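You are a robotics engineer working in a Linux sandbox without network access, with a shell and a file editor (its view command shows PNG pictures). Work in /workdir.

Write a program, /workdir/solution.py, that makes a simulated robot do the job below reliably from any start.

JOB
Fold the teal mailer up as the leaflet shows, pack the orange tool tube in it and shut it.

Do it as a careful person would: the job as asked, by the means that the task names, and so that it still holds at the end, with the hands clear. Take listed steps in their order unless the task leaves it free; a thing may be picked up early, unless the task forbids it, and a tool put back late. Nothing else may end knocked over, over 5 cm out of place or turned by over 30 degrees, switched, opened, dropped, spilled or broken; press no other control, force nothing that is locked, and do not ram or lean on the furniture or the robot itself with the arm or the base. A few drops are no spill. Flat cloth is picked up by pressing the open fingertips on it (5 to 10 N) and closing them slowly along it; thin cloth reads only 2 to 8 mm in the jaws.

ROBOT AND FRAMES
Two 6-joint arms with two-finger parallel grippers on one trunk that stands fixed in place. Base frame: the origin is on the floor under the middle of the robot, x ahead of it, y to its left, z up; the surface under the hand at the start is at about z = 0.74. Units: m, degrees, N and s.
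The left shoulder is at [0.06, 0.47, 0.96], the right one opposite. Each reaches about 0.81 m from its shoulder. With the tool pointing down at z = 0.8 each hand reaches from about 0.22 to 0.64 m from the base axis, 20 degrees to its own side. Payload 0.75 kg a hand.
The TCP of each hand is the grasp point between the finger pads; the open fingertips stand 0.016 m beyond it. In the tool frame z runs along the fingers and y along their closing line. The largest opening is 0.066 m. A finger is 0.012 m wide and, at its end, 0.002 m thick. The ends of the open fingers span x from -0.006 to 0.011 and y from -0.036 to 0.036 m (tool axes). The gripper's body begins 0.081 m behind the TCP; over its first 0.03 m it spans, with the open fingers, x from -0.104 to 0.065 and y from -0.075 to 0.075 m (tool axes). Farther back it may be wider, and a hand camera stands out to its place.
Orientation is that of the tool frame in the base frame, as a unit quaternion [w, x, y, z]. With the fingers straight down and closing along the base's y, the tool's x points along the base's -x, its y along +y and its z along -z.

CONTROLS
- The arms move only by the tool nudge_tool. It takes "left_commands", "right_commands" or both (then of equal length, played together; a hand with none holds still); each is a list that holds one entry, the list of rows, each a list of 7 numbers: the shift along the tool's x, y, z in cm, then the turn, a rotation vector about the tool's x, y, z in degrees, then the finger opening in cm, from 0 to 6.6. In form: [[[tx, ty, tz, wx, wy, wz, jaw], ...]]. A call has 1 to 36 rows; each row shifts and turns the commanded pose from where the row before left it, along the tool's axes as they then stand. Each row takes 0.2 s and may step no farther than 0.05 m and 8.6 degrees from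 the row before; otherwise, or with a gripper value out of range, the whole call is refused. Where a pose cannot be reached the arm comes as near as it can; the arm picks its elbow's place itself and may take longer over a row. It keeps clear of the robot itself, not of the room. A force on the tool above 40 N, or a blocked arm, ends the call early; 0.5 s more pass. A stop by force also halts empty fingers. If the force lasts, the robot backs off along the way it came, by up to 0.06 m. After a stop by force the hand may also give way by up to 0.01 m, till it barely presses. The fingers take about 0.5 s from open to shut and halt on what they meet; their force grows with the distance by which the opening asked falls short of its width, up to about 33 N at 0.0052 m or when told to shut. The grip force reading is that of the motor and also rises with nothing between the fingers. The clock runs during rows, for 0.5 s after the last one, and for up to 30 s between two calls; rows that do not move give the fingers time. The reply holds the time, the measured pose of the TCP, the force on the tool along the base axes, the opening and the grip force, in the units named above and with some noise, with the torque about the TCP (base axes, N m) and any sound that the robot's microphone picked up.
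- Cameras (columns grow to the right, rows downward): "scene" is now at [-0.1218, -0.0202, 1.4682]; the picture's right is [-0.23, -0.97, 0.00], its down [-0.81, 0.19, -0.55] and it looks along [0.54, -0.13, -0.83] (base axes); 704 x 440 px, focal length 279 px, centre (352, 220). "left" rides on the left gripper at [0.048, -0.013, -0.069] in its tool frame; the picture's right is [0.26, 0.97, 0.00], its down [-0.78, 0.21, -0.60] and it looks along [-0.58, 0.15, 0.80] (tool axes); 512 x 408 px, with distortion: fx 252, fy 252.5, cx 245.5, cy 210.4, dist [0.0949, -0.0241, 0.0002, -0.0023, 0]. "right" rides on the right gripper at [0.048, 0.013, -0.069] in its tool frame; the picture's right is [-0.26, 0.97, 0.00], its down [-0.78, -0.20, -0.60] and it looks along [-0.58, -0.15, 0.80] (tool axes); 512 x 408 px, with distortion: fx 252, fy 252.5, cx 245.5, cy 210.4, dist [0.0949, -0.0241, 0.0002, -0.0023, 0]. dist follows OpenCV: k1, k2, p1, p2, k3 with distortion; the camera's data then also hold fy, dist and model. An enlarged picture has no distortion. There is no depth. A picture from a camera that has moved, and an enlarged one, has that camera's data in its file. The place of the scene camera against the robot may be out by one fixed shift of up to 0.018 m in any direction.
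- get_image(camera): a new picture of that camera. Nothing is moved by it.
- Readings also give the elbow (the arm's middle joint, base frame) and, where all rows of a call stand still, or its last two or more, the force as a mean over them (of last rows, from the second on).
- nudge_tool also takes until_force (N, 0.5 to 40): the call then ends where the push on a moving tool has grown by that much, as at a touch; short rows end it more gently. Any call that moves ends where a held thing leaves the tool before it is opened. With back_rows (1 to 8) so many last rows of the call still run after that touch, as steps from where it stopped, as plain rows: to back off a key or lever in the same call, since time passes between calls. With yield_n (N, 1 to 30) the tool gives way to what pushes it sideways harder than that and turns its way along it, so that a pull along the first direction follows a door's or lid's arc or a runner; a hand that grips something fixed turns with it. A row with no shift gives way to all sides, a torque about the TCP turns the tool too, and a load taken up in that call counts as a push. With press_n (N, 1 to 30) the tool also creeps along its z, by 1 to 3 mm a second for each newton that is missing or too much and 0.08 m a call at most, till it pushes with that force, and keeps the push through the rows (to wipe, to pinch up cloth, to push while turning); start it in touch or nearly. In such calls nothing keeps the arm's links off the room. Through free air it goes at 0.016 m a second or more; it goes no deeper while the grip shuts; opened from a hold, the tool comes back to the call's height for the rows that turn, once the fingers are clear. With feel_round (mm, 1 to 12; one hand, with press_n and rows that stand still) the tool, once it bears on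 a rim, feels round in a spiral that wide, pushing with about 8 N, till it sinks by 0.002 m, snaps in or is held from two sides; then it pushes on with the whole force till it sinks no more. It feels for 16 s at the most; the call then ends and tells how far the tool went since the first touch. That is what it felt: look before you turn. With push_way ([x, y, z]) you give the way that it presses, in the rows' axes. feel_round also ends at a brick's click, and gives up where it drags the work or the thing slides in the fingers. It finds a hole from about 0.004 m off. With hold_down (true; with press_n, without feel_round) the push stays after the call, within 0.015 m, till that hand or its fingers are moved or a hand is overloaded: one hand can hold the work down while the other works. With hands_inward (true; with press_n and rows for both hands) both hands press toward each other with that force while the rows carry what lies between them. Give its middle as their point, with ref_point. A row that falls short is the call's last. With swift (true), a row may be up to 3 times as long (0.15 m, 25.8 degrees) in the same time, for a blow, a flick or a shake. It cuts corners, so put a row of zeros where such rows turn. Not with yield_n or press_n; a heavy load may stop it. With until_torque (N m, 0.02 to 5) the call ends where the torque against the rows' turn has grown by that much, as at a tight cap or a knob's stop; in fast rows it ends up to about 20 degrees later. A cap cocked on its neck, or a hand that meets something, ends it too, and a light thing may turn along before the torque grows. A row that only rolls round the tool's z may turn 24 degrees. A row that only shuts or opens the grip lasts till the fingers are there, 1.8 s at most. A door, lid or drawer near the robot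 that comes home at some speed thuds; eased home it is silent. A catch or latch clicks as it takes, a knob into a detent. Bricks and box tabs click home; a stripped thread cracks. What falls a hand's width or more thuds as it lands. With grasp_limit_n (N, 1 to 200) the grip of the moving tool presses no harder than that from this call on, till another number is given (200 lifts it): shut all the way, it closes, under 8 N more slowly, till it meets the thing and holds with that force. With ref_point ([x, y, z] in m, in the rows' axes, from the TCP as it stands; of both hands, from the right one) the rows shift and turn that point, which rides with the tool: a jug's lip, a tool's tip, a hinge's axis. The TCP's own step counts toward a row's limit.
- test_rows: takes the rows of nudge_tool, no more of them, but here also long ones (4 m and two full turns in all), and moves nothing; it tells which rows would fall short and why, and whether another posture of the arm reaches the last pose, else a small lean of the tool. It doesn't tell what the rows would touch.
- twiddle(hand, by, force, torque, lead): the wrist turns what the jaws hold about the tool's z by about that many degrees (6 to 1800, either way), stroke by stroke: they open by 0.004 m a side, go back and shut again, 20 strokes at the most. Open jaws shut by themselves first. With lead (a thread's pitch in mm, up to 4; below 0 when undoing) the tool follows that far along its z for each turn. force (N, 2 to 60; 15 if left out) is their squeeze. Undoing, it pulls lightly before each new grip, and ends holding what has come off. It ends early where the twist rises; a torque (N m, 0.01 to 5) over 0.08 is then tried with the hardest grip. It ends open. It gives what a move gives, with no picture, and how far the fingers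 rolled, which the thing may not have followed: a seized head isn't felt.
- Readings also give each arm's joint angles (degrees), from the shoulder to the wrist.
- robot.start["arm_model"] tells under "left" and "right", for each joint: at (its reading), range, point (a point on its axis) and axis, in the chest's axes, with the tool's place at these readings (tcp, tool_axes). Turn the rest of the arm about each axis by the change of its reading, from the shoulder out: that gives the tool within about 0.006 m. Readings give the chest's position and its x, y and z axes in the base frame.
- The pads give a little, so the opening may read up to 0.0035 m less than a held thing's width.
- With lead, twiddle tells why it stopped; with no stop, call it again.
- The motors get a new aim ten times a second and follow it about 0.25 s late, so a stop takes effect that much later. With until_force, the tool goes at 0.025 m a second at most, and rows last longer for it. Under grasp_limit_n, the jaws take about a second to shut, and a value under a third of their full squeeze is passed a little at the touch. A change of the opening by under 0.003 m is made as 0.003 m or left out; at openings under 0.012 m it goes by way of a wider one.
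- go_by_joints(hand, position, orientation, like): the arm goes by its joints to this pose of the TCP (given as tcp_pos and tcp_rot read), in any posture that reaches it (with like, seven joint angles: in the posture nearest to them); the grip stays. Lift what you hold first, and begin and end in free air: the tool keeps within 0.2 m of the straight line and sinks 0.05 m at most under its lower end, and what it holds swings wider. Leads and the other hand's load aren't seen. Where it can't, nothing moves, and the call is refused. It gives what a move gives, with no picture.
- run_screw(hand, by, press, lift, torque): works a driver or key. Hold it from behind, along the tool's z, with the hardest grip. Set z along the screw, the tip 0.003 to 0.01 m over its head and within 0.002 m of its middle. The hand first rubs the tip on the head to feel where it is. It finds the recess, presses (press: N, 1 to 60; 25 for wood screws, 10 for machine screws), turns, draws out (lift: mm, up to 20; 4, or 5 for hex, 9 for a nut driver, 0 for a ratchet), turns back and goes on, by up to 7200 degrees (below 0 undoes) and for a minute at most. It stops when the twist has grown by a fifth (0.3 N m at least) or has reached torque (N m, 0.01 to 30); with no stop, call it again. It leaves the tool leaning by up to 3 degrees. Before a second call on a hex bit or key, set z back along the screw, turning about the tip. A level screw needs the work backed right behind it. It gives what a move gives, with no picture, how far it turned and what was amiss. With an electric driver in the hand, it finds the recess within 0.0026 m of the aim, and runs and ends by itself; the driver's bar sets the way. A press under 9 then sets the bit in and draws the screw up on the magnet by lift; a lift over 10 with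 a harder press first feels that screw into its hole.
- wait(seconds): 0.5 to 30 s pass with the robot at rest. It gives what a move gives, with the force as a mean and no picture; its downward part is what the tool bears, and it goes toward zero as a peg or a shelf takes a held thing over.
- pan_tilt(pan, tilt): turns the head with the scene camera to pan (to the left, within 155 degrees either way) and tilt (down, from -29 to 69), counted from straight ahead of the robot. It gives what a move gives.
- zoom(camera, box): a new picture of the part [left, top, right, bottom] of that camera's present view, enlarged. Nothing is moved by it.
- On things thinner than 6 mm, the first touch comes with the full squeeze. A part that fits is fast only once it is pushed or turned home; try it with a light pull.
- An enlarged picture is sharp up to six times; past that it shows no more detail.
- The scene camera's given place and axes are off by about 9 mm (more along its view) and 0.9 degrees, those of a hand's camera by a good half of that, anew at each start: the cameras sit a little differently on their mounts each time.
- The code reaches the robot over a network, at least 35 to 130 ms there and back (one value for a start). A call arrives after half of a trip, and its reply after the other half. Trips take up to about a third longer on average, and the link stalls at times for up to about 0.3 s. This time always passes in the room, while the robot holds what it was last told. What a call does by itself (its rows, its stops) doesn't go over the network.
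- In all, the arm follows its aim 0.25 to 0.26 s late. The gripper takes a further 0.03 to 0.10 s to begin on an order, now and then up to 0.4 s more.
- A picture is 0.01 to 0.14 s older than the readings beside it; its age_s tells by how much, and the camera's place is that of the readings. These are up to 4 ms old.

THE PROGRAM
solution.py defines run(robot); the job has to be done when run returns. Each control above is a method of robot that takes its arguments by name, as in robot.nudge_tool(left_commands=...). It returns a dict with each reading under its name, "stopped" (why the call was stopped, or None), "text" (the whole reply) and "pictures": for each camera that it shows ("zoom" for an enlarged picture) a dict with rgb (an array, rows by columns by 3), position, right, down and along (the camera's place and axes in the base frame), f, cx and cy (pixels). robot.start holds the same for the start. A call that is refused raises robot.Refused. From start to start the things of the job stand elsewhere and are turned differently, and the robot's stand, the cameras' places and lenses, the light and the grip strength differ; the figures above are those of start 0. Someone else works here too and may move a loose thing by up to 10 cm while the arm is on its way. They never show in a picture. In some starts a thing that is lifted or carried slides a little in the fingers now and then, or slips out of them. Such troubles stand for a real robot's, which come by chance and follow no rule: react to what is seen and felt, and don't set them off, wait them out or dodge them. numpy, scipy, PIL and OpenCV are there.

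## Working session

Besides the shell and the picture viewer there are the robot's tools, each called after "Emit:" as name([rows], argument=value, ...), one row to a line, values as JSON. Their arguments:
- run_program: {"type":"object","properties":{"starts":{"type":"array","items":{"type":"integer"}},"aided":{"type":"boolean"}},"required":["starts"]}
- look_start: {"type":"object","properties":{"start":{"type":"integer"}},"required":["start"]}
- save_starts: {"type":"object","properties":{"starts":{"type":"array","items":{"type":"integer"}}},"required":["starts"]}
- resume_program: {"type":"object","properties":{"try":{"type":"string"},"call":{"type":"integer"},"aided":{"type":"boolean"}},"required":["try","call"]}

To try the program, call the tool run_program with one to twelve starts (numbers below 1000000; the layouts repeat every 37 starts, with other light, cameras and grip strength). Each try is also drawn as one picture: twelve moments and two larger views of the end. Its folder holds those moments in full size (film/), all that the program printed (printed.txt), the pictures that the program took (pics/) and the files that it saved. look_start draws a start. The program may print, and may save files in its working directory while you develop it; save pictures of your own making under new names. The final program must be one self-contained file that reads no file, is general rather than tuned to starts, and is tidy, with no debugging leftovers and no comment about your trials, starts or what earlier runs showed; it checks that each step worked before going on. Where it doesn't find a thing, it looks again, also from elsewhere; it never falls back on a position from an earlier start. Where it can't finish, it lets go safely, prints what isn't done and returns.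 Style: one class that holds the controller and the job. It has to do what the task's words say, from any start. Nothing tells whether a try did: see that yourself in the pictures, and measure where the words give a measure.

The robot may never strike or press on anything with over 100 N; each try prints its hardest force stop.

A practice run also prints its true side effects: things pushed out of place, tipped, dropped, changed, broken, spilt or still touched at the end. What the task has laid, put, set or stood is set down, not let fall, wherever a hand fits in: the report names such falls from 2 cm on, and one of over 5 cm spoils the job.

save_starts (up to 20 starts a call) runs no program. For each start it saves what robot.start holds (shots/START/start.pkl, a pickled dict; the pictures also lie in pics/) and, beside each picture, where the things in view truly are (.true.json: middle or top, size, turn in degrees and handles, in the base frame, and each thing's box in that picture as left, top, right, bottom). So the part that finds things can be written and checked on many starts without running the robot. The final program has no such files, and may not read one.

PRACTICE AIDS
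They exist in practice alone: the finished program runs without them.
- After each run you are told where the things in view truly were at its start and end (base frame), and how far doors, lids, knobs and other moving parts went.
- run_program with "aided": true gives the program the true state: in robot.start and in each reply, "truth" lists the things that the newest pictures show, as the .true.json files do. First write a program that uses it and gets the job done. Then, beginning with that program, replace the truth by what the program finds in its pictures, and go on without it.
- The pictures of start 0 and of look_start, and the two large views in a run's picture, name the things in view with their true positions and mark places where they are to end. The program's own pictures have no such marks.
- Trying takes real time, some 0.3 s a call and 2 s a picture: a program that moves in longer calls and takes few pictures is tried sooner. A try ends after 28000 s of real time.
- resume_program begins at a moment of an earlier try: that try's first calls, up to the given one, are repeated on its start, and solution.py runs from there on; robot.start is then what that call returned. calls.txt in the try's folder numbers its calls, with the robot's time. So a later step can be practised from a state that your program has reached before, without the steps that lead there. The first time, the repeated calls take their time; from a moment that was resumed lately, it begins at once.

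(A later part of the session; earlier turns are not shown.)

```bash
cd /workdir && cat see.py
```

```text
import cv2
from scipy.ndimage import map_coordinates
from scipy.optimize import least_squares
from ctl import *


def blank():
    """The panels of the flat mailer (mm; u toward the lid, v to the left): parent, crease point and axis, outline."""
    def both(half):
        return half + [(u, -v) for u, v in half[::-1]]

    panels = {'floor': (None, (0, 0), (0, 0), both([(-56.5, 93.5), (56.5, 93.5)])),
              'front wall': ('floor', (-56.5, 0), (0, 1), both([(-110.5, 90.5), (-56.5, 90.5)])),
              'back wall': ('floor', (56.5, 0), (0, -1), both([(56.5, 90.5), (109.7, 90.5)])),
              'lid': ('back wall', (109.7, 0), (0, -1), both([(109.7, 82.5), (219, 82.5)])),
              'tuck': ('lid', (219, 0), (0, -1), both([(219, 77.7), (247, 77.7), (256, 75.5), (264.8, 67.2), (267.5, 56)]))}
    ear = [(60.3, 90.5), (60.3, 141), (63, 143.8), (92.2, 143.8), (106.4, 119), (108.3, 90.5)]
    for hand, side in SIDE.items():
        for name, parent, outline in (
                ('front ear', 'front wall', [(-u, v) for u, v in ear]), ('back ear', 'back wall', ear),
                ('outer', 'floor', [(-58.5, 93.5), (58.5, 93.5), (58.5, 147), (-58.5, 147)]),
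                ('top', hand + ' outer', [(-54.5, 147), (54.5, 147), (54.5, 154), (-54.5, 154)]),
                ('inner', hand + ' top', [(-54, 154), (54, 154), (51, 206.4), (-51, 206.4)]),
                ('wing', 'lid', [(113, 82.5), (120.4, 98.5), (127.6, 106.3), (143.5, 118.2), (160.5, 127), (198.3, 127),
                                 (214.2, 82.5)])):
            panels[f'{hand} {name}'] = parent, (0, side * outline[0][1]), (side, 0), [(u, side * v) for u, v in outline]
    return panels


def slabs():
    """Each panel as a 3 mm slab: its bounding planes, which of them are cut edges, and points along its rims."""
    planes, cut, rims = np.zeros((len(PANELS), 12, 4)), np.zeros((len(PANELS), 12), bool), []
    planes[:] = 0, 0, 1, 1.5
    planes[:, 0, 2] = -1
    for i, (name, (_, _, _, outline)) in enumerate(PANELS.items()):
        corners = np.c_[outline, np.zeros(len(outline))]
        creases = [(np.r_[at, 0], np.r_[axis, 0]) for other, (parent, at, axis, _) in PANELS.items()
                   if parent and name in (other, parent)]
        for k, (a, b) in enumerate(zip(corners, np.roll(corners, 1, 0)), 2):
            length = np.linalg.norm(b - a)
            along = (b - a) / length
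            out = np.cross(along, Z) * np.sign(np.cross(along, Z) @ (a - corners.mean(0)))
            planes[i, k] = *out, out @ a
            cut[i, k] = all(np.abs(np.cross([a - at, b - at], axis)).max() > 0.1 for at, axis in creases)
            for s in np.linspace(3, length - 3, int(length / 4.5)):
                point = a + s * along
                u, v = np.abs(point[:2])
                notch, tab = name == 'front wall' and v < 13, v > 206 and 17 < u < 43
                rims += [[i, *(point + z * Z), *along] for z in (-1.5, 1.5) if not (notch or tab)]
    return planes, cut, np.array(rims)


PANELS = blank()
FLAT = dict.fromkeys(PANELS, 0.)
PLANES, CUT, RIMS = slabs()


def folded(angles):
    """Rotation and shift of each panel from the flat blank, and its crease's axis and point, in the mailer's frame."""
    frames = {None: (np.eye(3), np.zeros(3), None, None)}
    for name, (parent, at, axis, _) in PANELS.items():
        R, t = frames[parent][:2]
        at, axis = np.r_[at, 0.], np.r_[axis, 0.]
        fold = turn(axis, angles[name])
        frames[name] = R @ fold, t + R @ (at - fold @ at), R @ axis, t + R @ at
    R, t, axes, points = (np.array([frames[name][k] for name in PANELS]) for k in range(4))
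    return R, t + 1.5 * Z, axes, points + 1.5 * Z


def carried_by(name):
    return {name} | carried_by(PANELS[name][0]) if name else set()


CHAIN = np.array([[crease in carried_by(name) for crease in PANELS] for name in PANELS])


def camera_pose(picture):
    u, _, v = np.linalg.svd(np.c_[picture['right'], picture['down'], picture['along']])
    return np.array(picture['position']), u @ v


def project(picture, points):
    """Pixels of points given in the camera's axes."""
    depth = np.maximum(points[..., 2], 1e-6)
    x, y = points[..., 0] / depth, points[..., 1] / depth
    if 'dist' in picture:
        k1, k2, p1, p2, k3 = picture['dist']
        r = np.minimum(x * x + y * y, 2.2)
        gain = 1 + r * (k1 + r * (k2 + r * k3))
        x, y = x * gain + 2 * p1 * x * y + p2 * (r + 2 * x * x), y * gain + p1 * (r + 2 * y * y) + 2 * p2 * x * y
    return np.stack([picture['cx'] + picture['f'] * x, picture['cy'] + picture.get('fy', picture['f']) * y], -1) - 0.5


def sample(image, pixels, beyond=0):
    return map_coordinates(image, [pixels[..., 1], pixels[..., 0]], order=1, cval=beyond)


def colours(picture):
    """Add maps of the teal tint's strength, of what is teal, and of the grey things (arms, deck) that hide it."""
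    rgb = cv2.GaussianBlur(picture['rgb'].astype('f4'), (0, 0), 0.6)
    high, low = rgb.max(2), rgb.min(2)
    red, green, blue = cv2.split(rgb)
    tint = np.maximum(green - red - np.maximum(green - blue, 0) * np.clip((high - 55) / 30, 0, 1), 0)      # deep shade is short of blue
    grey = cv2.morphologyEx(((high - low < 0.2 * high + 5) & (high < 150)).astype('u1'), cv2.MORPH_OPEN, np.ones((5, 5)))
    return dict(picture, tint=tint, teal=np.clip((tint / (high + 10) - 0.2) / 0.15, 0, 1), grey=grey.astype('f4'))


def cast(frames, eye, rays):
    """How far along each ray (in ray lengths) the card is met first, and whether that is on a teal face."""
    R, t = frames[:2]
    room = (PLANES[..., 3] - np.einsum('pkj,pij,pi->pk', PLANES[..., :3], R, eye - t)).astype('f4')[..., None]
    rate = np.einsum('pkj,pij->pki', PLANES[..., :3], R).astype('f4') @ rays.T.astype('f4') + np.float32(1e-9)
    reach = room / rate
    entry = np.where(rate < 0, reach, 0)
    first = entry.max(1)
    first[(first >= np.where(rate > 0, reach, 9).min(1)) | (first <= 0)] = 9
    panel, index = first.argmin(0), np.arange(len(rays))
    depth = first[panel, index]
    return depth, (depth < 9) & ~CUT[panel, entry[panel, :, index].argmax(1)]


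def borders(picture, eye, view, frames):
    """The points of the card's rims at which teal is seen to end: panel, place, pixel, and the way out of the teal."""
    panel = RIMS[:, 0].astype(int)
    R = frames[0][panel]
    points, along = np.einsum('nij,nj->ni', R, RIMS[:, 1:4]) + frames[1][panel], np.einsum('nij,nj->ni', R, RIMS[:, 4:])
    rays = points - eye
    across = np.cross(rays, along)
    across *= ((rays @ view[:, 2]) / picture['f'] / (np.linalg.norm(across, axis=1) + 1e-9))[:, None]
    pixels = project(picture, rays @ view)
    keep = np.flatnonzero((rays @ view[:, 2] > 30) & (pixels > 4).all(1) & (pixels < np.array(picture['rgb'].shape[1::-1]) - 5).all(1))
    (near, teal), (other_near, other) = (cast(frames, eye, rays[keep] + k * across[keep]) for k in (-0.3, 0.3))
    edge = (teal != other) & (np.minimum(near, other_near) > 1 - 4 / np.linalg.norm(rays[keep], axis=1))
    keep, across = keep[edge], across[keep[edge]] * np.where(teal[edge], 1, -1)[:, None]
    wide = cast(frames, eye, rays[keep] - 2.5 * across)[1] & ~cast(frames, eye, rays[keep] + 2.5 * across)[1]
    keep, across = keep[wide], across[wide]
    tangent = project(picture, (rays[keep] + along[keep]) @ view) - pixels[keep]
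    out = tangent[:, ::-1] * [1, -1] / np.linalg.norm(tangent, axis=1)[:, None]
    out *= np.sign(((project(picture, (rays[keep] + across) @ view) - pixels[keep]) * out).sum(1))[:, None]
    return panel[keep], points[keep], pixels[keep], out


def offsets(picture, pixels, out, span):
    """How far out from each pixel the teal does end, whether such an end was found, and whether the place is hidden."""
    steps = np.arange(-span - 3, span + 3.1, 0.5)
    line = pixels[:, None] + out[:, None] * steps[:, None]
    teal, tint, index = sample(picture['teal'], line, np.nan), sample(picture['tint'], line), np.arange(len(pixels))
    drop = np.nan_to_num(teal[:, 3:-9] - teal[:, 9:-3])
    best = (drop * np.exp(-0.5 * (steps[6:-6] / span) ** 2)).argmax(1)
    window = tint[index[:, None], best[:, None] + np.arange(13)]
    level = window[:, :2].mean(1) + 1e-3
    window = np.minimum.accumulate(np.minimum(window / level[:, None], 1), axis=1)
    offset = steps[best] - 0.25 + 0.5 * window.sum(1)
    hidden = sample(picture['grey'], pixels + out * (offset[:, None] + 4)) > 0.3
    found = (drop[index, best] > 0.6) & ~hidden
    return offset, found, hidden | (sample(picture['grey'], pixels - 3 * out) > 0.3)


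def fit(picture, camera, pose, angles, doubt, spans=(14, 9, 6, 4, 3, 3)):
    """Fit the mailer's pose and crease angles to a picture; doubt is how far each may be off (mm, degrees).

    Gives the pose, the angles, per panel the counts of border points met and missed, and the fit's covariance."""
    (origin, axes), angles, moved = pose, dict(angles), np.zeros(len(doubt))
    for span in spans:
        eye, view, frames = 1000 * (camera[0] - origin) @ axes, axes.T @ camera[1], folded(angles)
        panel, points, pixels, out = borders(picture, eye, view, frames)
        offset, found, hidden = offsets(picture, pixels, out, span)
        slope = np.stack([((project(picture, (points + 0.1 * a - eye) @ view) - pixels) * out).sum(1) * 10 for a in np.eye(3)], 1)
        swing = np.einsum('npi,ni->np', np.cross(frames[2], points[:, None] - frames[3]), slope) * CHAIN[panel]
        J = np.c_[slope, np.radians(np.c_[np.cross(points, slope), swing])]
        step = np.zeros(len(doubt))
        for _ in range(4):
            weight = 0.5 * found / (1 + ((offset - J @ step) / max(0.6, span / 4)) ** 2)
            stiffness = J.T @ (J * weight[:, None]) + np.diag(doubt ** -2.)
            step = np.linalg.solve(stiffness, J.T @ (weight * offset) - moved / doubt ** 2)
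        moved += step
        origin, axes = origin + axes @ step[:3] / 1000, axes @ turn(step[3:6], 1)
        angles = {name: angles[name] + change for name, change in zip(PANELS, step[6:])}
    met = found & (np.abs(offset - J @ step) < 1.5)
    counts = [dict(zip(PANELS, np.bincount(panel, kind, len(PANELS)))) for kind in (met, ~met & ~hidden)]
    return (origin, axes), angles, *counts, np.linalg.inv(stiffness)


def corners(angles):
    """The corners of each panel in the mailer's frame."""
    R, t = folded(angles)[:2]
    return [np.array(outline) @ R[i, :, :2].T + t[i] for i, (*_, outline) in enumerate(PANELS.values())]


def block(low, high):
    return np.array([[x, y, z] for x in (low[0], high[0]) for y in (low[1], high[1]) for z in (low[2], high[2])])


def heading_of(axes):
    return np.degrees(np.arctan2(axes[1, 0], axes[0, 0]))


CELL = 0.003
GRID = np.dstack(np.broadcast_arrays(np.arange(0, 0.85, CELL)[:, None], np.arange(-0.55, 0.6, CELL), TABLE))


def from_above(picture, camera, image, beyond=0):
    """A map of the picture, laid out on the grid of the table top."""
    return sample(image.astype('f4'), project(picture, (GRID - camera[0]) @ camera[1]), beyond)


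def cover(votes, camera, near, solids, headings):
    """The pose on the table at which convex solids, each given with the index of its map, cover the most votes.

    Also gives the mean of the first map under its solids."""
    best = -np.inf, None, 0
    for heading in headings:
        axes = turn(Z, heading)
        rays = [(kind, near + points @ axes.T / 1000 - camera[0]) for kind, points in solids]
        shadows = [(kind, (camera[0] + r * (TABLE - camera[0][2]) / r[:, 2:] - near)[:, 1::-1] / CELL)
                   for kind, r in sorted(rays, key=lambda solid: -np.linalg.norm(solid[1].mean(0)))]
        half = int(max(np.abs(shadow).max() for _, shadow in shadows)) + 2
        shape = np.zeros((2 * half + 1, 2 * half + 1), 'u1')
        for kind, shadow in shadows:
            cv2.fillConvexPoly(shape, cv2.convexHull((16 * (shadow + half)).astype('i4')), kind + 1, shift=4)
        scores = np.array([cv2.filter2D(vote, -1, (shape == kind + 1).astype('f4'), borderType=cv2.BORDER_CONSTANT)
                           for kind, vote in enumerate(votes)])
        cell = np.unravel_index(scores.sum(0).argmax(), GRID.shape[:2])
        if scores.sum(0)[cell] > best[0]:
            best = scores.sum(0)[cell], (GRID[cell], axes), scores[0][cell] / (shape == 1).sum()
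    return best[1:]


def search(picture, camera, near, angles, headings):
    """The pose at which the mailer's outline best covers what is teal, and how well it does."""
    vote = from_above(picture, camera, 2 * picture['teal'] - 1 + picture['grey'])
    for _ in range(1 + (max(angles.values()) > 30)):      # what stands up looks different from place to place
        pose, score = cover([vote], camera, near, [(0, points) for points in corners(angles)], headings)
        near = pose[0]
    return pose, score


def lid_angle(picture, camera, pose):
    """The angle of a lid that is sunk into the box's outline, from where its evenly lit top ends."""
    arc = np.arange(44, 88, 2)
    points = np.array([[111 * along(a) + [56.5, v, 54.7] for v in range(-60, 61, 5)] for a in arc])
    pixels = project(picture, (pose[0] + points @ pose[1].T / 1000 - camera[0]) @ camera[1])
    light = np.log(5 + np.median(sample(picture['rgb'][..., 1].astype('f4'), pixels), axis=1))
    steps = np.flatnonzero(np.abs(light[2:] - light[:-2]) > 0.12)
    if not len(steps):
        return 91
    end = arc[steps[0] + 2]
    return end if np.ptp(steps) < 4 and end > 62 else min(end, 50)      # a tuck flap that is in the box shows no lower edge


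def warmth(picture):
    red, green, blue = cv2.split(picture['rgb'].astype('f4'))
    return (2 * red - green - blue) / (red + 10)


def search_tube(picture, camera, near, headings, lifted, wood):
    """The pose at which the tube's body best covers what is more orange than the wood, its label white and its cap black."""
    hue, strength, light = cv2.split(cv2.cvtColor(picture['rgb'].astype('f4') / 255, cv2.COLOR_RGB2HSV))
    warm = from_above(picture, camera, np.maximum(warmth(picture) * (np.abs(hue - 26) < 13) * (light > 0.3), wood + 0.05), wood)
    orange = np.clip((cv2.morphologyEx(warm, cv2.MORPH_TOPHAT, np.ones((19, 19))) - 0.05) / 0.08, 0, 1)
    white, black = (from_above(picture, camera, image) for image in ((strength < 0.25) & (light > 0.35), light < 0.3))
    solids = block((-65, -13, 0), (52, 13, 26)), block((-40, -12, 26), (32, 12, 27)), block((52, -13, 0), (65, 13, 27))
    return cover([orange - 0.2 * white, 0.25 * np.maximum(white, orange), 0.7 * black], camera, near,
                 [(kind, solid + lifted * Z) for kind, solid in enumerate(solids)], headings)


def doubts(pose, angle=1e-3, loose=(), wide=15):
    return np.r_[pose, [wide if name in loose else angle if name != 'floor' else 1e-3 for name in PANELS]]


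def share(result):
    """Of the border points of a fit that are not hidden, the share that were met."""
    met, missed = (sum(count.values()) for count in result[2:4])
    return met / (met + missed + 10)


def merit(result):
    return sum(result[2].values()) - 0.7 * sum(result[3].values())


# Places (mm above the table) and leans from which the left hand's camera looks at the flat blank.
WIDE_VIEWS = [((380, 70, 200), (40, 45, 5)), ((360, 200, 160), (120, 25, -125)), ((290, 90, 180), (145, 55, 130))]
CLOSE_VIEWS = [((340, 240, 120), (55, 40, -135)), ((320, 220, 200), (115, 50, 55)), ((340, 100, 200), (30, 50, 25))]
FLIPPED_VIEWS = [((370, 240, 140), (45, 50, -130)), ((380, 190, 110), (125, 55, -80)), ((300, 260, 200), (100, 55, 100))]
# How far an arm's joint readings, its foot and its camera's mount may be off; then the same for the scene camera.
ARM_DOUBT = np.r_[np.radians([0.5, 1, 1, 2, 2, 3]), np.tile([0.005] * 3 + [0.009] * 3, 2)]
SCENE_DOUBT = np.array([0.015] * 3 + [0.016] * 3)


class Eyes(Ctl):
    # ---------------------------------------------------------------- seeing

    def picture(self, points=None):
        """A new picture of the scene camera, enlarged round these points, and where that camera truly is."""
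        if points is None:
            picture = self.wide = self.robot.get_image(camera='scene')['pictures']['scene']
        else:
            place, view = self.true_camera('scene', self.wide, None, self.fault['scene'])
            pixels, size = project(self.wide, (points - place) @ view), np.array(self.wide['rgb'].shape[1::-1])
            half = size * np.clip(((np.ptp(pixels, axis=0) + 18) / size).max(), 1 / 6, 1) / 2
            middle = np.clip((pixels.min(0) + pixels.max(0)) / 2, half, size - half)
            picture = self.robot.zoom(camera='scene', box=[float(a) for a in (*(middle - half), *(middle + half))])['pictures']['zoom']
        return colours(picture), self.true_camera('scene', picture, None, self.fault['scene'])

    def true_camera(self, name, picture, q, fault):
        place, view = camera_pose(picture)
        tilt = Rotation.from_rotvec(fault[-3:]).as_matrix()
        if name == 'scene':
            return place + fault[:3], tilt @ view
        (p, R), (true_p, true_R) = forward(name, q)[:2], self.true_tcp(name, q, fault)
        return true_p + true_R @ ((place - p) @ R + fault[12:15]), true_R @ tilt @ R.T @ view

    def extent(self, pose=None):
        origin, axes = pose or (self.origin, self.axes)
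        return origin + np.vstack(corners(self.angles)) @ axes.T / 1000

    def find_blank(self, headings):
        """Search the whole bench for the flat mailer, turning the head if need be."""
        for pan in (0, 25, -25):
            if pan != self.pan:
                self.pan, self.reply = pan, self.robot.pan_tilt(pan=pan, tilt=55)
            (self.origin, self.axes), score = search(*self.picture(), self.origin, FLAT, headings)
            if score > 0.4:
                return
        raise RuntimeError('the mailer is not to be seen')

    def sight(self, name):
        """Take a picture of the flat blank and keep it for finding out how the robot's readings err."""
        if name == 'scene':
            picture, q = self.picture(self.extent())[0], None
        else:
            picture, q = colours(self.robot.get_image(camera=name)['pictures'][name]), self.joints(name)
        self.sights.append(dict(name=name, picture=picture, q=q, place=len(self.places) - 1, merit=0))
        self.match(self.sights[-1], anew=True)

    def match(self, sight, anew=False):
        """Fit the blank in a kept picture; keep the best fit as its pose in that camera's axes, with its weight."""
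        picture = sight['picture']
        camera = self.true_camera(sight['name'], picture, sight['q'], self.fault[sight['name']])
        poses = [(self.origin, self.axes)]
        if anew:
            poses.append(search(picture, camera, self.origin, FLAT, heading_of(self.axes) + np.arange(-10, 11, 4))[0])
        for pose in poses:
            result = fit(picture, camera, pose, FLAT, doubts([30, 30, 30, 5, 5, 5]), (24, 16, 12, 8, 5, 3, 3, 3)[0 if anew else 3:])
            if share(result) > 0.65 and merit(result) > max(50, sight['merit']):
                (origin, axes), lever = result[0], np.eye(6)
                lever[:3, 3:] = np.radians(np.cross(np.eye(3), 1000 * (origin - camera[0]) @ axes).T)
                spread = result[4][:6, :6] + lever @ np.diag([0.3] * 3 + [0.05] * 3) ** 2 @ lever.T * (sight['name'] != 'scene')
                sight.update(merit=merit(result), pose=((origin - camera[0]) @ camera[1], camera[1].T @ axes),
                             weight=np.linalg.inv(np.linalg.cholesky(spread)))

    def adjust(self):
        """Find the errors of both arms and all cameras, and the blank's places, that best explain all sights."""
        doubt = np.r_[ARM_DOUBT, ARM_DOUBT, SCENE_DOUBT]
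        good = [sight for sight in self.sights if sight['merit']]

        def split(x):
            return dict(left=x[:18], right=x[18:36], scene=x[36:42]), x[42:].reshape(-1, 3)

        def errors(x):
            (fault, places), rows = split(x), [x[:42] / doubt]
            for sight in good:
                p, R = self.true_camera(sight['name'], sight['picture'], sight['q'], fault[sight['name']])
                (*place, heading), (shift, tilt) = places[sight['place']], sight['pose']
                axes = turn(Z, heading)
                miss = sight['weight'] @ np.r_[1000 * (p + R @ shift - [*place, TABLE]) @ axes, np.degrees(rotvec(axes.T @ R @ tilt))]
                rows.append(miss / (1 + miss @ miss / 25) ** 0.25)
            return np.concatenate(rows)

        x = np.concatenate([self.fault['left'], self.fault['right'], self.fault['scene'], *self.places])
        x = least_squares(errors, x, x_scale=np.r_[doubt, np.tile([0.01, 0.01, 1], len(self.places))], max_nfev=12, ftol=1e-3).x
        self.fault, places = split(x)
        self.places = list(places)
        self.origin, self.axes = np.array([*places[-1][:2], TABLE]), turn(Z, places[-1][2])
        self.note('adjust', len(good), len(self.sights), errors(x)[42:].std())

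    def calibrate(self, *rounds):
        """Look at the flat blank through every camera, and learn from that how the arms' readings err."""
        for _ in range(3):
            first = len(self.sights)
            self.places.append(np.r_[self.origin[:2], heading_of(self.axes)])
            self.sight('scene')
            for views, near in rounds:
                for place, leaning in views:
                    ways = {h: [self.base(h, np.array(place) / 1000, lean(*leaning), 66)] for h in SIDE}
                    if place == views[0][0]:
                        self.reach(ways, near=near)
                    else:
                        self.move(ways, hold=1)
                    for h in SIDE:
                        self.sight(h)
                self.leave(*SIDE, up=1)
            self.sight('scene')
            before, after = self.sights[first], self.sights[-1]
            if before['merit'] and after['merit'] and np.linalg.norm(before['pose'][0] - after['pose'][0]) < 0.012:
                break
            del self.sights[first:], self.places[-1]
            self.find_blank(range(-90, 91, 5))
        else:
            raise RuntimeError('the blank cannot be measured')
        for _ in range(2):
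            self.adjust()
            for sight in self.sights[first:]:
                self.match(sight)
        self.adjust()

    def measure(self, pose, angles, creases, loose):
        """Fit the mailer in a new picture from this pose and these angles, and from each guess at the named creases."""
        view, doubt = self.picture(self.extent(pose)), doubts([8, 8, 0.3, 0.2, 0.2, 2.5], 3, loose)
        best = fit(*view, pose, angles, doubt)
        for crease in creases:
            pose, angles = best[:2]
            best = max(best, *(fit(*view, pose, {**angles, **guess}, doubt, (12, 7, 4, 3))
                               for guess in self.guesses(crease)), key=merit)
        best = fit(*view, *best[:2], doubts([4, 4, 0.3, 0.2, 0.2, 1], 2), (4, 3, 3))
        self.seen(best)
        return *best, view

    def look(self, *creases):
        """Measure where the mailer is and how it is folded; the named creases may stand at any angle."""
        loose = {name for crease in creases for name in self.guesses(crease)[0]}
        best = self.measure((self.origin, self.axes), self.angles, creases, loose)
        if share(best) < (0.75 if creases else 0.6):
            view, headings = self.picture(), heading_of(self.axes) + np.arange(-45, 46, 5)
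            shapes = [self.angles] + [{**self.angles, **self.guesses(crease)[0]} for crease in creases[:1]]
            best = max(best, *(self.measure(search(*view, self.origin, shape, headings)[0], shape, creases, loose)
                               for shape in shapes), key=merit)
            if share(best) < 0.55:
                raise RuntimeError('the mailer is not to be seen')
        (origin, axes), angles, spread = best[0], best[1], dict(zip(PANELS, np.diag(best[4])[6:]))
        self.origin, self.axes = np.array([*origin[:2], TABLE]), turn(Z, heading_of(axes))
        self.angles.update({name: angles[name] for name in PANELS if name in loose or spread[name] < 2})
        for hand in filter(self.rolled, SIDE):
            self.angles.update({hand + ' top': 92, hand + ' inner': 87})
        if 'lid' in loose and angles['lid'] > 48:
            self.angles['lid'] = lid_angle(*best[5], (origin, axes))
            self.note('lid', self.angles['lid'])

    def rolled(self, hand):
        """A side wall stays upright only when its flap is down inside the ears."""
        return self.angles[hand + ' outer'] > 83

    @staticmethod
    def guesses(crease):
        """Angles from which to fit a crease, the lid with its flap, or the creases of a hand's side; first as folded."""
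        if crease in SIDE:
            return [{crease + ' outer': outer, crease + ' top': bend, crease + ' inner': bend}
                    for outer, bend in [(90, 90), *product(range(0, 73, 18), range(0, 61, 15))]]
        if crease == 'lid':
            return [{'lid': lid, 'tuck': tuck} for lid, tuck in [(91, 89), (80, 96), (70, 102), (0, 0), *product(range(0, 71, 14), (45, 70))]]
        return [{crease: angle} for angle in (84, 96, 108, *range(-48 if 'ear' in crease else 0, 80, 12))]

    def spot_tube(self, near, lifted=0):
        """The likeliest pose of the tube (x is its long axis) about a place and mm above the table, or None."""
        view = self.picture(near + lifted / 1000 * Z + block((-0.12, -0.12, 0), (0.12, 0.12, 0.03)))
        (place, axes), _ = search_tube(*view, near, range(0, 360, 12), lifted, self.wood)
        pose, score = search_tube(*view, place, heading_of(axes) + np.arange(-8, 9, 2), lifted, self.wood)
        self.note('tube', *1000 * pose[0][:2], heading_of(pose[1]), 100 * score)
        return pose if score > (0.28 if np.linalg.norm(pose[0] - near) < 0.035 else 0.42) else None

    def find_tube(self):
        """Look for the tube where it was last, then all over the bench."""
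        places = [np.array([x, y, TABLE]) for x in (0.5, 0.3) for y in (0.12, 0.4, -0.2)]
        for near in [self.tube[0], *places] if self.tube else places:
            pose = self.spot_tube(near)
            if pose and np.linalg.norm(pose[0] - near) > 0.05:
                pose = self.spot_tube(pose[0])
            if pose:
                self.tube = pose
                return
        raise RuntimeError('the tube is not to be seen')

    def study_bench(self):
        """Find the gap at the bench's left edge, how near the leaflet's foot comes, and how red the wood looks."""
        picture, camera = self.picture(block((0.28, -0.15, TABLE), (0.74, 0.42, TABLE)))
        high, low = (from_above(picture, camera, image) for image in (picture['rgb'].max(2), picture['rgb'].min(2)))
        x, y = GRID[:, 0, 0], GRID[0, :, 1]
        dark = np.convolve((high < 55)[(x > 0.28) & (x < 0.6)].mean(0), [0.25, 0.5, 0.25], 'same') * (np.abs(y - 0.22) < 0.18)
        gap = (dark > 0.6 * dark.max()) & (np.abs(y - y[dark.argmax()]) < 0.012)
        self.gap = y[gap].mean() if dark.max() > 0.2 else 0.27
        white = cv2.morphologyEx(((low > 0.8 * high) & (low > 140)).astype('u1'), cv2.MORPH_CLOSE, np.ones((3, 3)))
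        white = cv2.morphologyEx(white, cv2.MORPH_OPEN, np.ones((9, 9)))[:, np.abs(y) < 0.1].any(1) & (x > 0.45)
        self.foot = x[white].min() if white.any() else x[-1]
        warm = from_above(picture, camera, warmth(picture))[(x > 0.28) & (x < 0.7)][:, (y > -0.15) & (y < self.gap)]
        self.wood = np.median(warm[warm > 0.3])
        self.note('bench', 1000 * self.gap, 1000 * self.foot, 100 * dark.max(), 100 * self.wood)
```

```bash
cd /workdir && sed -n 1,275p ops.py
```

```text
from see import *

ENDS = {'back': 1, 'front': -1}


class Ops(Eyes):
    # --------------------------------------------------- holding and sliding

    def approach(self, ways, **options):
        """Bring hands near the mailer, and make sure that it is still where it was."""
        self.reach(ways, **options)
        self.check_place(8, 4)

    def check_place(self, mm, degrees):
        origin, axes = self.origin, self.axes
        self.look()
        if 1000 * np.linalg.norm(self.origin - origin) > mm or abs(heading_of(axes.T @ self.axes)) > degrees:
            raise RuntimeError('the mailer has been moved')

    def hold_down(self, spots, force):
        """Set closed fingertips on the card and press from the height at which they touch it; gives those heights."""
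        way = lambda h, up, push=0: self.at(h, spots[h][0] + up * Z, spots[h][1], 0, -push * Z)
        self.approach({h: [way(h, 87), way(h, 60)] for h in spots})
        self.move({h: [way(h, 11)] for h in spots}, 100, 1)
        self.move({h: [way(h, 5.5 * abs(spots[h][1][2, 0]), 7)] for h in spots}, 30, 2)
        heights = {h: np.clip(self.where(h)[2] - spots[h][0][2] - 1, -3, 4) for h in spots}
        self.move({h: [way(h, heights[h], force)] for h in spots}, hold=1)
        return heights

    def hold(self, hand, spot, leaning, force=15):
        self.hold_down({hand: (spot, lean(*leaning))}, force)
        self.holder = hand
        self.look()

    def let_go(self, *hands):
        self.move({h: [self.rise(h, 1), self.rise(h, 10)] for h in hands}, 40)
        self.holder = None
        self.leave(*hands)

    def back_off(self):
        """Open the jaws a little and draw each hand back along its fingers, then home; the one that holds goes last."""
        for hand, attempt in product(sorted(SIDE, key=lambda h: h == self.holder), range(4)):
            self.relax(hand)
            tip, R, q = self.goal[hand]
            if np.linalg.norm(tip - self.home(hand, q)[0]) < 0.04:
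                continue
            jaw = min(self.width(hand) + 16, 66) if 1 < self.width(hand) < 28 else self.jaw[hand]
            ways = {hand: [(tip + 0.002 * Z, R, jaw, 0 * Z), (tip + 0.01 * Z - 0.06 * R[:, 2], R, jaw, 0 * Z)]}
            if self.holder == OTHER[hand]:
                ways[self.holder] = [(*self.stay(self.holder)[:3], -8 * Z)]
            try:
                if attempt < 3:
                    self.move(ways, 50, grasp_limit_n=200)
                    self.leave(hand, up=60)
                else:
                    self.jump(hand, self.home(hand, REST))
            except (RuntimeError, self.robot.Refused) as trouble:
                print(f'While backing off: {trouble}')
        self.holder = None

    def slide(self, x, y):
        """Drag the mailer square to the robot at this place, with a hand on each side."""
        start, heading = self.origin, heading_of(self.axes)
        early = np.sign(start[0] - x)      # turn it where it is farthest from the leaflet
        poses = [(start + (k + early * k * (1 - k)) * ([x, y, TABLE] - start), turn(Z, (1 - k) * heading))
                 for k in np.linspace(0, 1, 7)]
        spots = {}
        for hand in SIDE:
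            if self.angles[hand + ' outer'] > 15:
                places = [(-5, 90, 57)] if self.rolled(hand) else [(-15, 35, 3)]
            elif self.angles['back wall'] > 15:
                places = [(0, 170, 3), (35, 170, 3), (-35, 170, 3)]
            else:
                places = [(0, 115, 3), (40, 115, 3), (-40, 115, 3), (80, 115, 3), (170, 100, 3), (170, 60, 3)]
            for place, leaning in product(places, ((90, 20, 90), (110, 32, 90), (90, 8, 90), (130, 40, 110), (55, 30, 90))):
                way = [self.at(hand, place, lean(*leaning), 0, -7 * Z, pose=pose) for pose in poses]
                if min(tip[0] - 0.1 * R[0, 2] for tip, R, *_ in way) > 0.283 and self.within_reach(hand, way):
                    spots[hand] = place, lean(*leaning)
                    break
            else:
                raise RuntimeError(f'the {hand} hand finds no hold on the mailer')
        heights = self.hold_down(spots, 8)
        press = lambda h, pose: self.at(h, spots[h][0] + heights[h] * Z, spots[h][1], 0, -8 * Z, pose=pose)
        self.move({h: [press(h, pose) for pose in poses[1:]] for h in SIDE}, 50, 2)
        self.origin, self.axes = poses[-1]
        lead = np.zeros(3)      # the arms are soft, so they have to aim beyond the place
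        for _ in range(4):
            self.look()
            miss = self.misplaced(x, y)
            if (np.abs(miss) < [3, 2.5, 1]).all():
                break
            lead = np.clip(lead - miss, -16, 16)
            pose = poses[-1][0] + [*lead[:2] / 1000, 0], turn(Z, lead[2])
            self.move({h: [press(h, pose)] for h in SIDE}, 30, 2)
        self.move({h: [(np.r_[self.true_tip(h)[0][:2], self.goal[h][0][2]], *self.stay(h)[1:])] for h in SIDE})
        self.let_go(*SIDE)

    def misplaced(self, x, y):
        return np.r_[1000 * (self.origin[:2] - [x, y]), heading_of(self.axes)]

    def pry(self, hand, hinge, length, top, R, near=UPRIGHT):
        """Push the lower finger against a flat panel's outer edge and carry that edge up by friction."""
        finger = np.sign(R[1, 1])

        def spot(r, z, inward=0, down=0):
            return self.at(hand, (hinge[0], hinge[1] + r, z), R, 66, (0, -inward, -down), finger)

        self.reach({hand: [spot(length + 10, 80), spot(length + 9, 10)]}, near=near)
        self.move({hand: [spot(length + 7, 2), spot(length + 6, -2, 0, 3)]}, 30, 2)
        z = self.where(hand, finger)[2]
        self.move({hand: [spot(length - 1.5, z - 0.8, 4, 1), spot(length - 1.5, z - 0.8, 9)]}, 20, 2)
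        r = self.where(hand, finger)[1] - hinge[1] - 1.5
        self.note('pry', z, r + 1.5 - length, shot=1)
        arc = [(a, np.interp(a, [20, 50], [9, 3])) for a in (4, 9, 14, 20, *np.linspace(28, top, 4))]
        self.move({hand: [spot(r * cos(a) + 1.5 * sin(a), z + 1.5 + r * sin(a) - 1.5 * cos(a), f * cos(a), f * sin(a))
                          for a, f in arc]}, 30, 5)
        self.note('pried', shot=1)
        self.move({hand: [spot((r + 12) * cos(top), (r + 12) * sin(top)), spot(length + 15, 25)]}, 80)

    # ------------------------------------------------------ the end walls

    def fork(self, hand, wall, r, v, behind, jaw=66, push=(0, 0, 0), lag=0):
        """The outer fingertip behind the wall at that angle, the hand reaching in from the side."""
        rise, swing = (np.interp(wall, (0, 20, 45, 75, 115, 140), row) for row in (
            (34, 28, 10, 0, 0, -5), (0, 3, 22, 30, 31, 32)))
        F = turn(-Y, wall)
        R = turn(-Y, wall - lag) @ turn(X, rise) @ turn(Z, -swing) @ lean(90, 90)
        return self.at(hand, np.array([56.5, 0, 1.5]) + F @ [r, v, -behind], R, jaw, F @ push, finger=1)

    def fold_wall(self, end):
        self.end = ENDS[end]
        self.hold('right', *(((-16, 10, 3), (0, 0, -168)) if end == 'back' else ((14, 22, 3), (40, 4, -3))))
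        self.raise_wall('left', end + ' wall', f'left {end} ear')
        self.tip_wall('left')
        if self.stands[end]:
            self.overfold[end] += min(1.5 * (88 - self.stands[end]), 5)
        self.press_wall('right', end + ' wall', self.overfold[end])
        self.look(end + ' wall', f'left {end} ear', f'right {end} ear')
        self.stands[end] = self.angles[end + ' wall']

    def raise_wall(self, hand, wall, ear):
        """Pry the ear up, lift the wall by it, then get a finger behind the wall itself and grip it."""
        way = lambda a, v, behind=2, r=42, jaw=66: self.fork(hand, a, r, v, behind, jaw, lag=min(a / 4, 5, 16 - a / 3))
        first = np.clip(self.angles[wall] - 8 + 1.1 * min(self.angles[ear], 0), 9, 55)
        if self.angles[wall] > 15:
            self.reach({hand: [way(first, 200, -50, 90), way(first, 165)]}, near=-UPRIGHT)
        else:
            if self.angles[ear] < 9:
                self.pry(hand, (78, 90.5), 53.5, 36, lean(90, 15))
                self.leave(hand, up=30)
                self.look(ear)
                if self.angles[ear] < 7:
                    raise RuntimeError(f'the {ear} did not come up')
            self.reach({hand: [way(0, 200, -60, 38), way(0, 165, -14, 38)]}, near=-UPRIGHT)
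            self.move({hand: [way(0, 145, -5, 38), way(0, 120, -2, 38), way(0, 89, -1, 38)]}, 50, 1)
            self.note('under', *self.where(hand, 1), shot=1)
            self.move({hand: [way(a, 88, r=38) for a in (10, 20, 30, 42)]}, 25, 3)
            self.note('up', *self.where(hand, 1), shot=1)
            self.move({hand: [way(20, 92)]}, 30)
        self.move({hand: [way(first, 96), way(first, 76)]}, 30, 1)
        self.note('in', *self.where(hand, 1), shot=1)
        arc = ((25, 76), (40, 76, 2, 42, 55), (55, 76, 2, 43, 32), (62, 76, 2, 43, 12))
        self.follow(hand, [way(*a) for a in arc if a[0] > first], rounds=2)
        self.note('arc', *self.where(hand, 1), shot=1)
        self.move({hand: [way(62, 76, 3, 43, 0)]}, hold=3, trim=0)
        self.note('grip', *self.where(hand), self.width(hand), shot=1)
        if self.width(hand) < 1:
            raise RuntimeError(f'the {wall} is not in the jaws')

    def tip_wall(self, hand):
        """Lead the gripped wall past the upright; the push toward its crease keeps the floor on the table."""
        def way(a):
            down, lag, drive = (np.interp(a, (55, 80, 100, 140), row) for row in ((2, 18, 20, 10), (-5, -8, -4, 8), (1, 4, 6, 10)))
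            return self.fork(hand, a, 43, 77, 1.5, 0, (-down, 0, drive), lag)

        holder = OTHER[hand]
        self.move({hand: [way(70), way(82)]}, 20, 1, 20)
        self.move({holder: [self.rise(holder, 1), self.rise(holder, 10)]}, 40)
        self.holder = None
        tip, R, _ = self.goal[holder]
        self.move({holder: [(tip + self.axes @ step, R, 0, 0 * Z) for step in ([-0.02, 0, 0.07], [-0.03, 0.18 * SIDE[holder], 0.1])]})
        self.leave(holder, up=10)
        self.note('alone', *self.where(hand), shot=1)
        self.move({hand: [way(a) for a in (95, 108, 122, 135)]}, 20, 1, 20)
        self.note('tipped', *self.where(hand), self.width(hand))

    def press_wall(self, hand, wall, most):
        """Take the tipped wall over from the other hand and press it so far that it springs back to upright."""
        def way(a, force=0, gap=0, r=43, pose=None):
            return self.at(hand, np.array([56.5, 0, 1.5]) + turn(-Y, a) @ [r, 22, -2 - gap], R, 0, -force * Z, pose=pose)

        other, R, force, dwell = OTHER[hand], lean(65, 20), 12 if wall == 'back wall' else 8, 0
        away = [self.fork(other, 135, 43, 77, 8, 16, lag=7), self.fork(other, 135, 85, 155, 8, 16, lag=7)]
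        if self.width(other) < 1:
            raise RuntimeError(f'the {wall} has slipped from the jaws')
        self.angles[wall] = 130
        self.look()
        self.reach({hand: [self.at(hand, (50, 170, 150), R), self.at(hand, (45, 22, 80), R), way(133, 0, 14)]})
        self.move({hand: [way(134), way(137, force + 2)]}, 30, 1)
        self.move({other: away}, 80)
        self.leave(other, up=30)
        self.angles[wall] = 142
        self.check_place(25, 12)
        pose = self.origin, self.axes
        for _ in range(10):
            self.move({hand: [way(most + 3, force, pose=pose)]}, 25, 6)
            self.check_place(25, 12)
            u, _, z = self.where(hand) - [56.5, 0, 1.5]
            r = np.hypot(u, z)
            short = most - np.degrees(np.arctan2(z, u) + 5.8 / r)      # the card's middle lies 5.8 mm under the fingertips' middle
            self.note('pressed', force, short, *self.where(hand), shot=1)
            dwell += short < 1.5
            if dwell == 4 or short < -12:
                break
            force = np.clip(force + 0.9 * np.clip(short, -4, 5), 3, 27)
        r = np.clip(r, 32, 43)
        self.move({hand: [way(135, 6, r=r), way(120, 2, r=r), way(100, r=r + 2), way(85), way(80, 0, 10)]}, 30)
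        self.angles[wall] = 88
        self.move({hand: [self.at(hand, (85, 60, 70), R), self.at(hand, (85, 190, 130), R)]})
        self.leave(hand, up=10)

    def nudge_wall(self, end, to):
        """Push a standing wall in or out to an angle; the crease's friction keeps part of that."""
        hand, now = 'left', self.angles[end + ' wall']
        R, side = turn(-Y, 84) @ turn(Z, -33) @ lean(90, 90), np.sign(to - now)

        def way(wall, v, r=40, push=0):
            F = turn(-Y, wall)
            return self.at(hand, np.array([56.5, 0, 1.5]) + F @ [r, v, -3 * side], R, 0, F @ Z * push * side)

        self.hold('right', (-12, 22, 3), (140, 7, 183))
        self.end, clear = ENDS[end], now - 24 * side
        self.reach({hand: [way(clear, 200, 125), way(clear, 140, 80)]}, near=-UPRIGHT)
        self.move({hand: [way(clear, 72)]}, 80)
        self.move({hand: [way(to, 72, push=3)]}, 30, 8)
        self.note('pushed', *self.where(hand), shot=1)
        self.move({hand: [way(now - 12 * side, 72)]}, 15)
        self.move({hand: [way(clear, 72), way(clear, 150, 85)]}, 80)
        self.leave(hand, up=30)
        self.let_go('right')

    def fold_ear(self, hand, end):
        """Sweep the ear inward with one finger, low down so that its wall stays put, then pinch it to the wall."""
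        def way(n, v, jaw, r=24, wall=84, push=(0, 0, 0)):
            F = turn(-Y, wall)
            R = turn(-Y, 85) @ turn(Z, -32) @ lean(90, 90)
            return self.at(hand, np.array([56.5, 0, 1.5]) + F @ [r, v, n], R, jaw, F @ push, -1)

        self.hold(OTHER[hand], (-12, 22, 3), (140, 7, 183))
        self.end, ear = ENDS[end], min(self.angles[f'{hand} {end} ear'], 0)
        back = 53 * sin(ear) - 14
        self.reach({hand: [way(0, 200, 0, 130), way(back, 180, 0, 80)]}, near=-UPRIGHT)
        self.move({hand: [way(back, 170, 0, 55), way(back, 90 + 38 * cos(ear), 0)]}, 100, 1)
        for a in ((back / 2, 130, 0), (4, 133, 14), (19, 127, 30), (29, 115, 42), (32, 100, 46), (30, 86, 44, 25), (22, 75, 36, 26)):
            self.move({hand: [way(*a)]}, 35, 1)
            self.note('sweep', shot=a[0] in (19, 32, 22))
        self.move({hand: [way(3, 75, 0, 26, 89, (0, -3, 0))]}, hold=3)
        self.note('pinched', *self.where(hand), self.width(hand), shot=1)
        self.move({hand: [way(22, 74, 36, 25, 89), way(26, 100, 36, 25, 89), way(24, 160, 36, 75)]}, 60)
        self.leave(hand, up=30)
        self.let_go(OTHER[hand])

    # ----------------------------------------------------- the side walls

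    @staticmethod
    def astride(tilt, pitch):
        """The tool across a side wall, leaning outward, its camera bracket toward the front."""
        return lean(90, tilt) @ turn(Y, pitch) @ turn(Z, 180)

    def roller(self, hand, outer, bend, r, push, s=42, tilt=None, jaw=None):
        """One fingertip on the side flap's last panel and the other behind its outer wall, at these crease angles."""
        way = lambda a: np.array([0, cos(a), sin(a)])
        hinge = np.array([-26, 93.5, 1.5])
        inner = hinge + 53.5 * way(outer) + 7 * way(outer + bend / 2) + s * way(outer + bend) - 2 * way(outer + bend + 90)
        if tilt is None:
```

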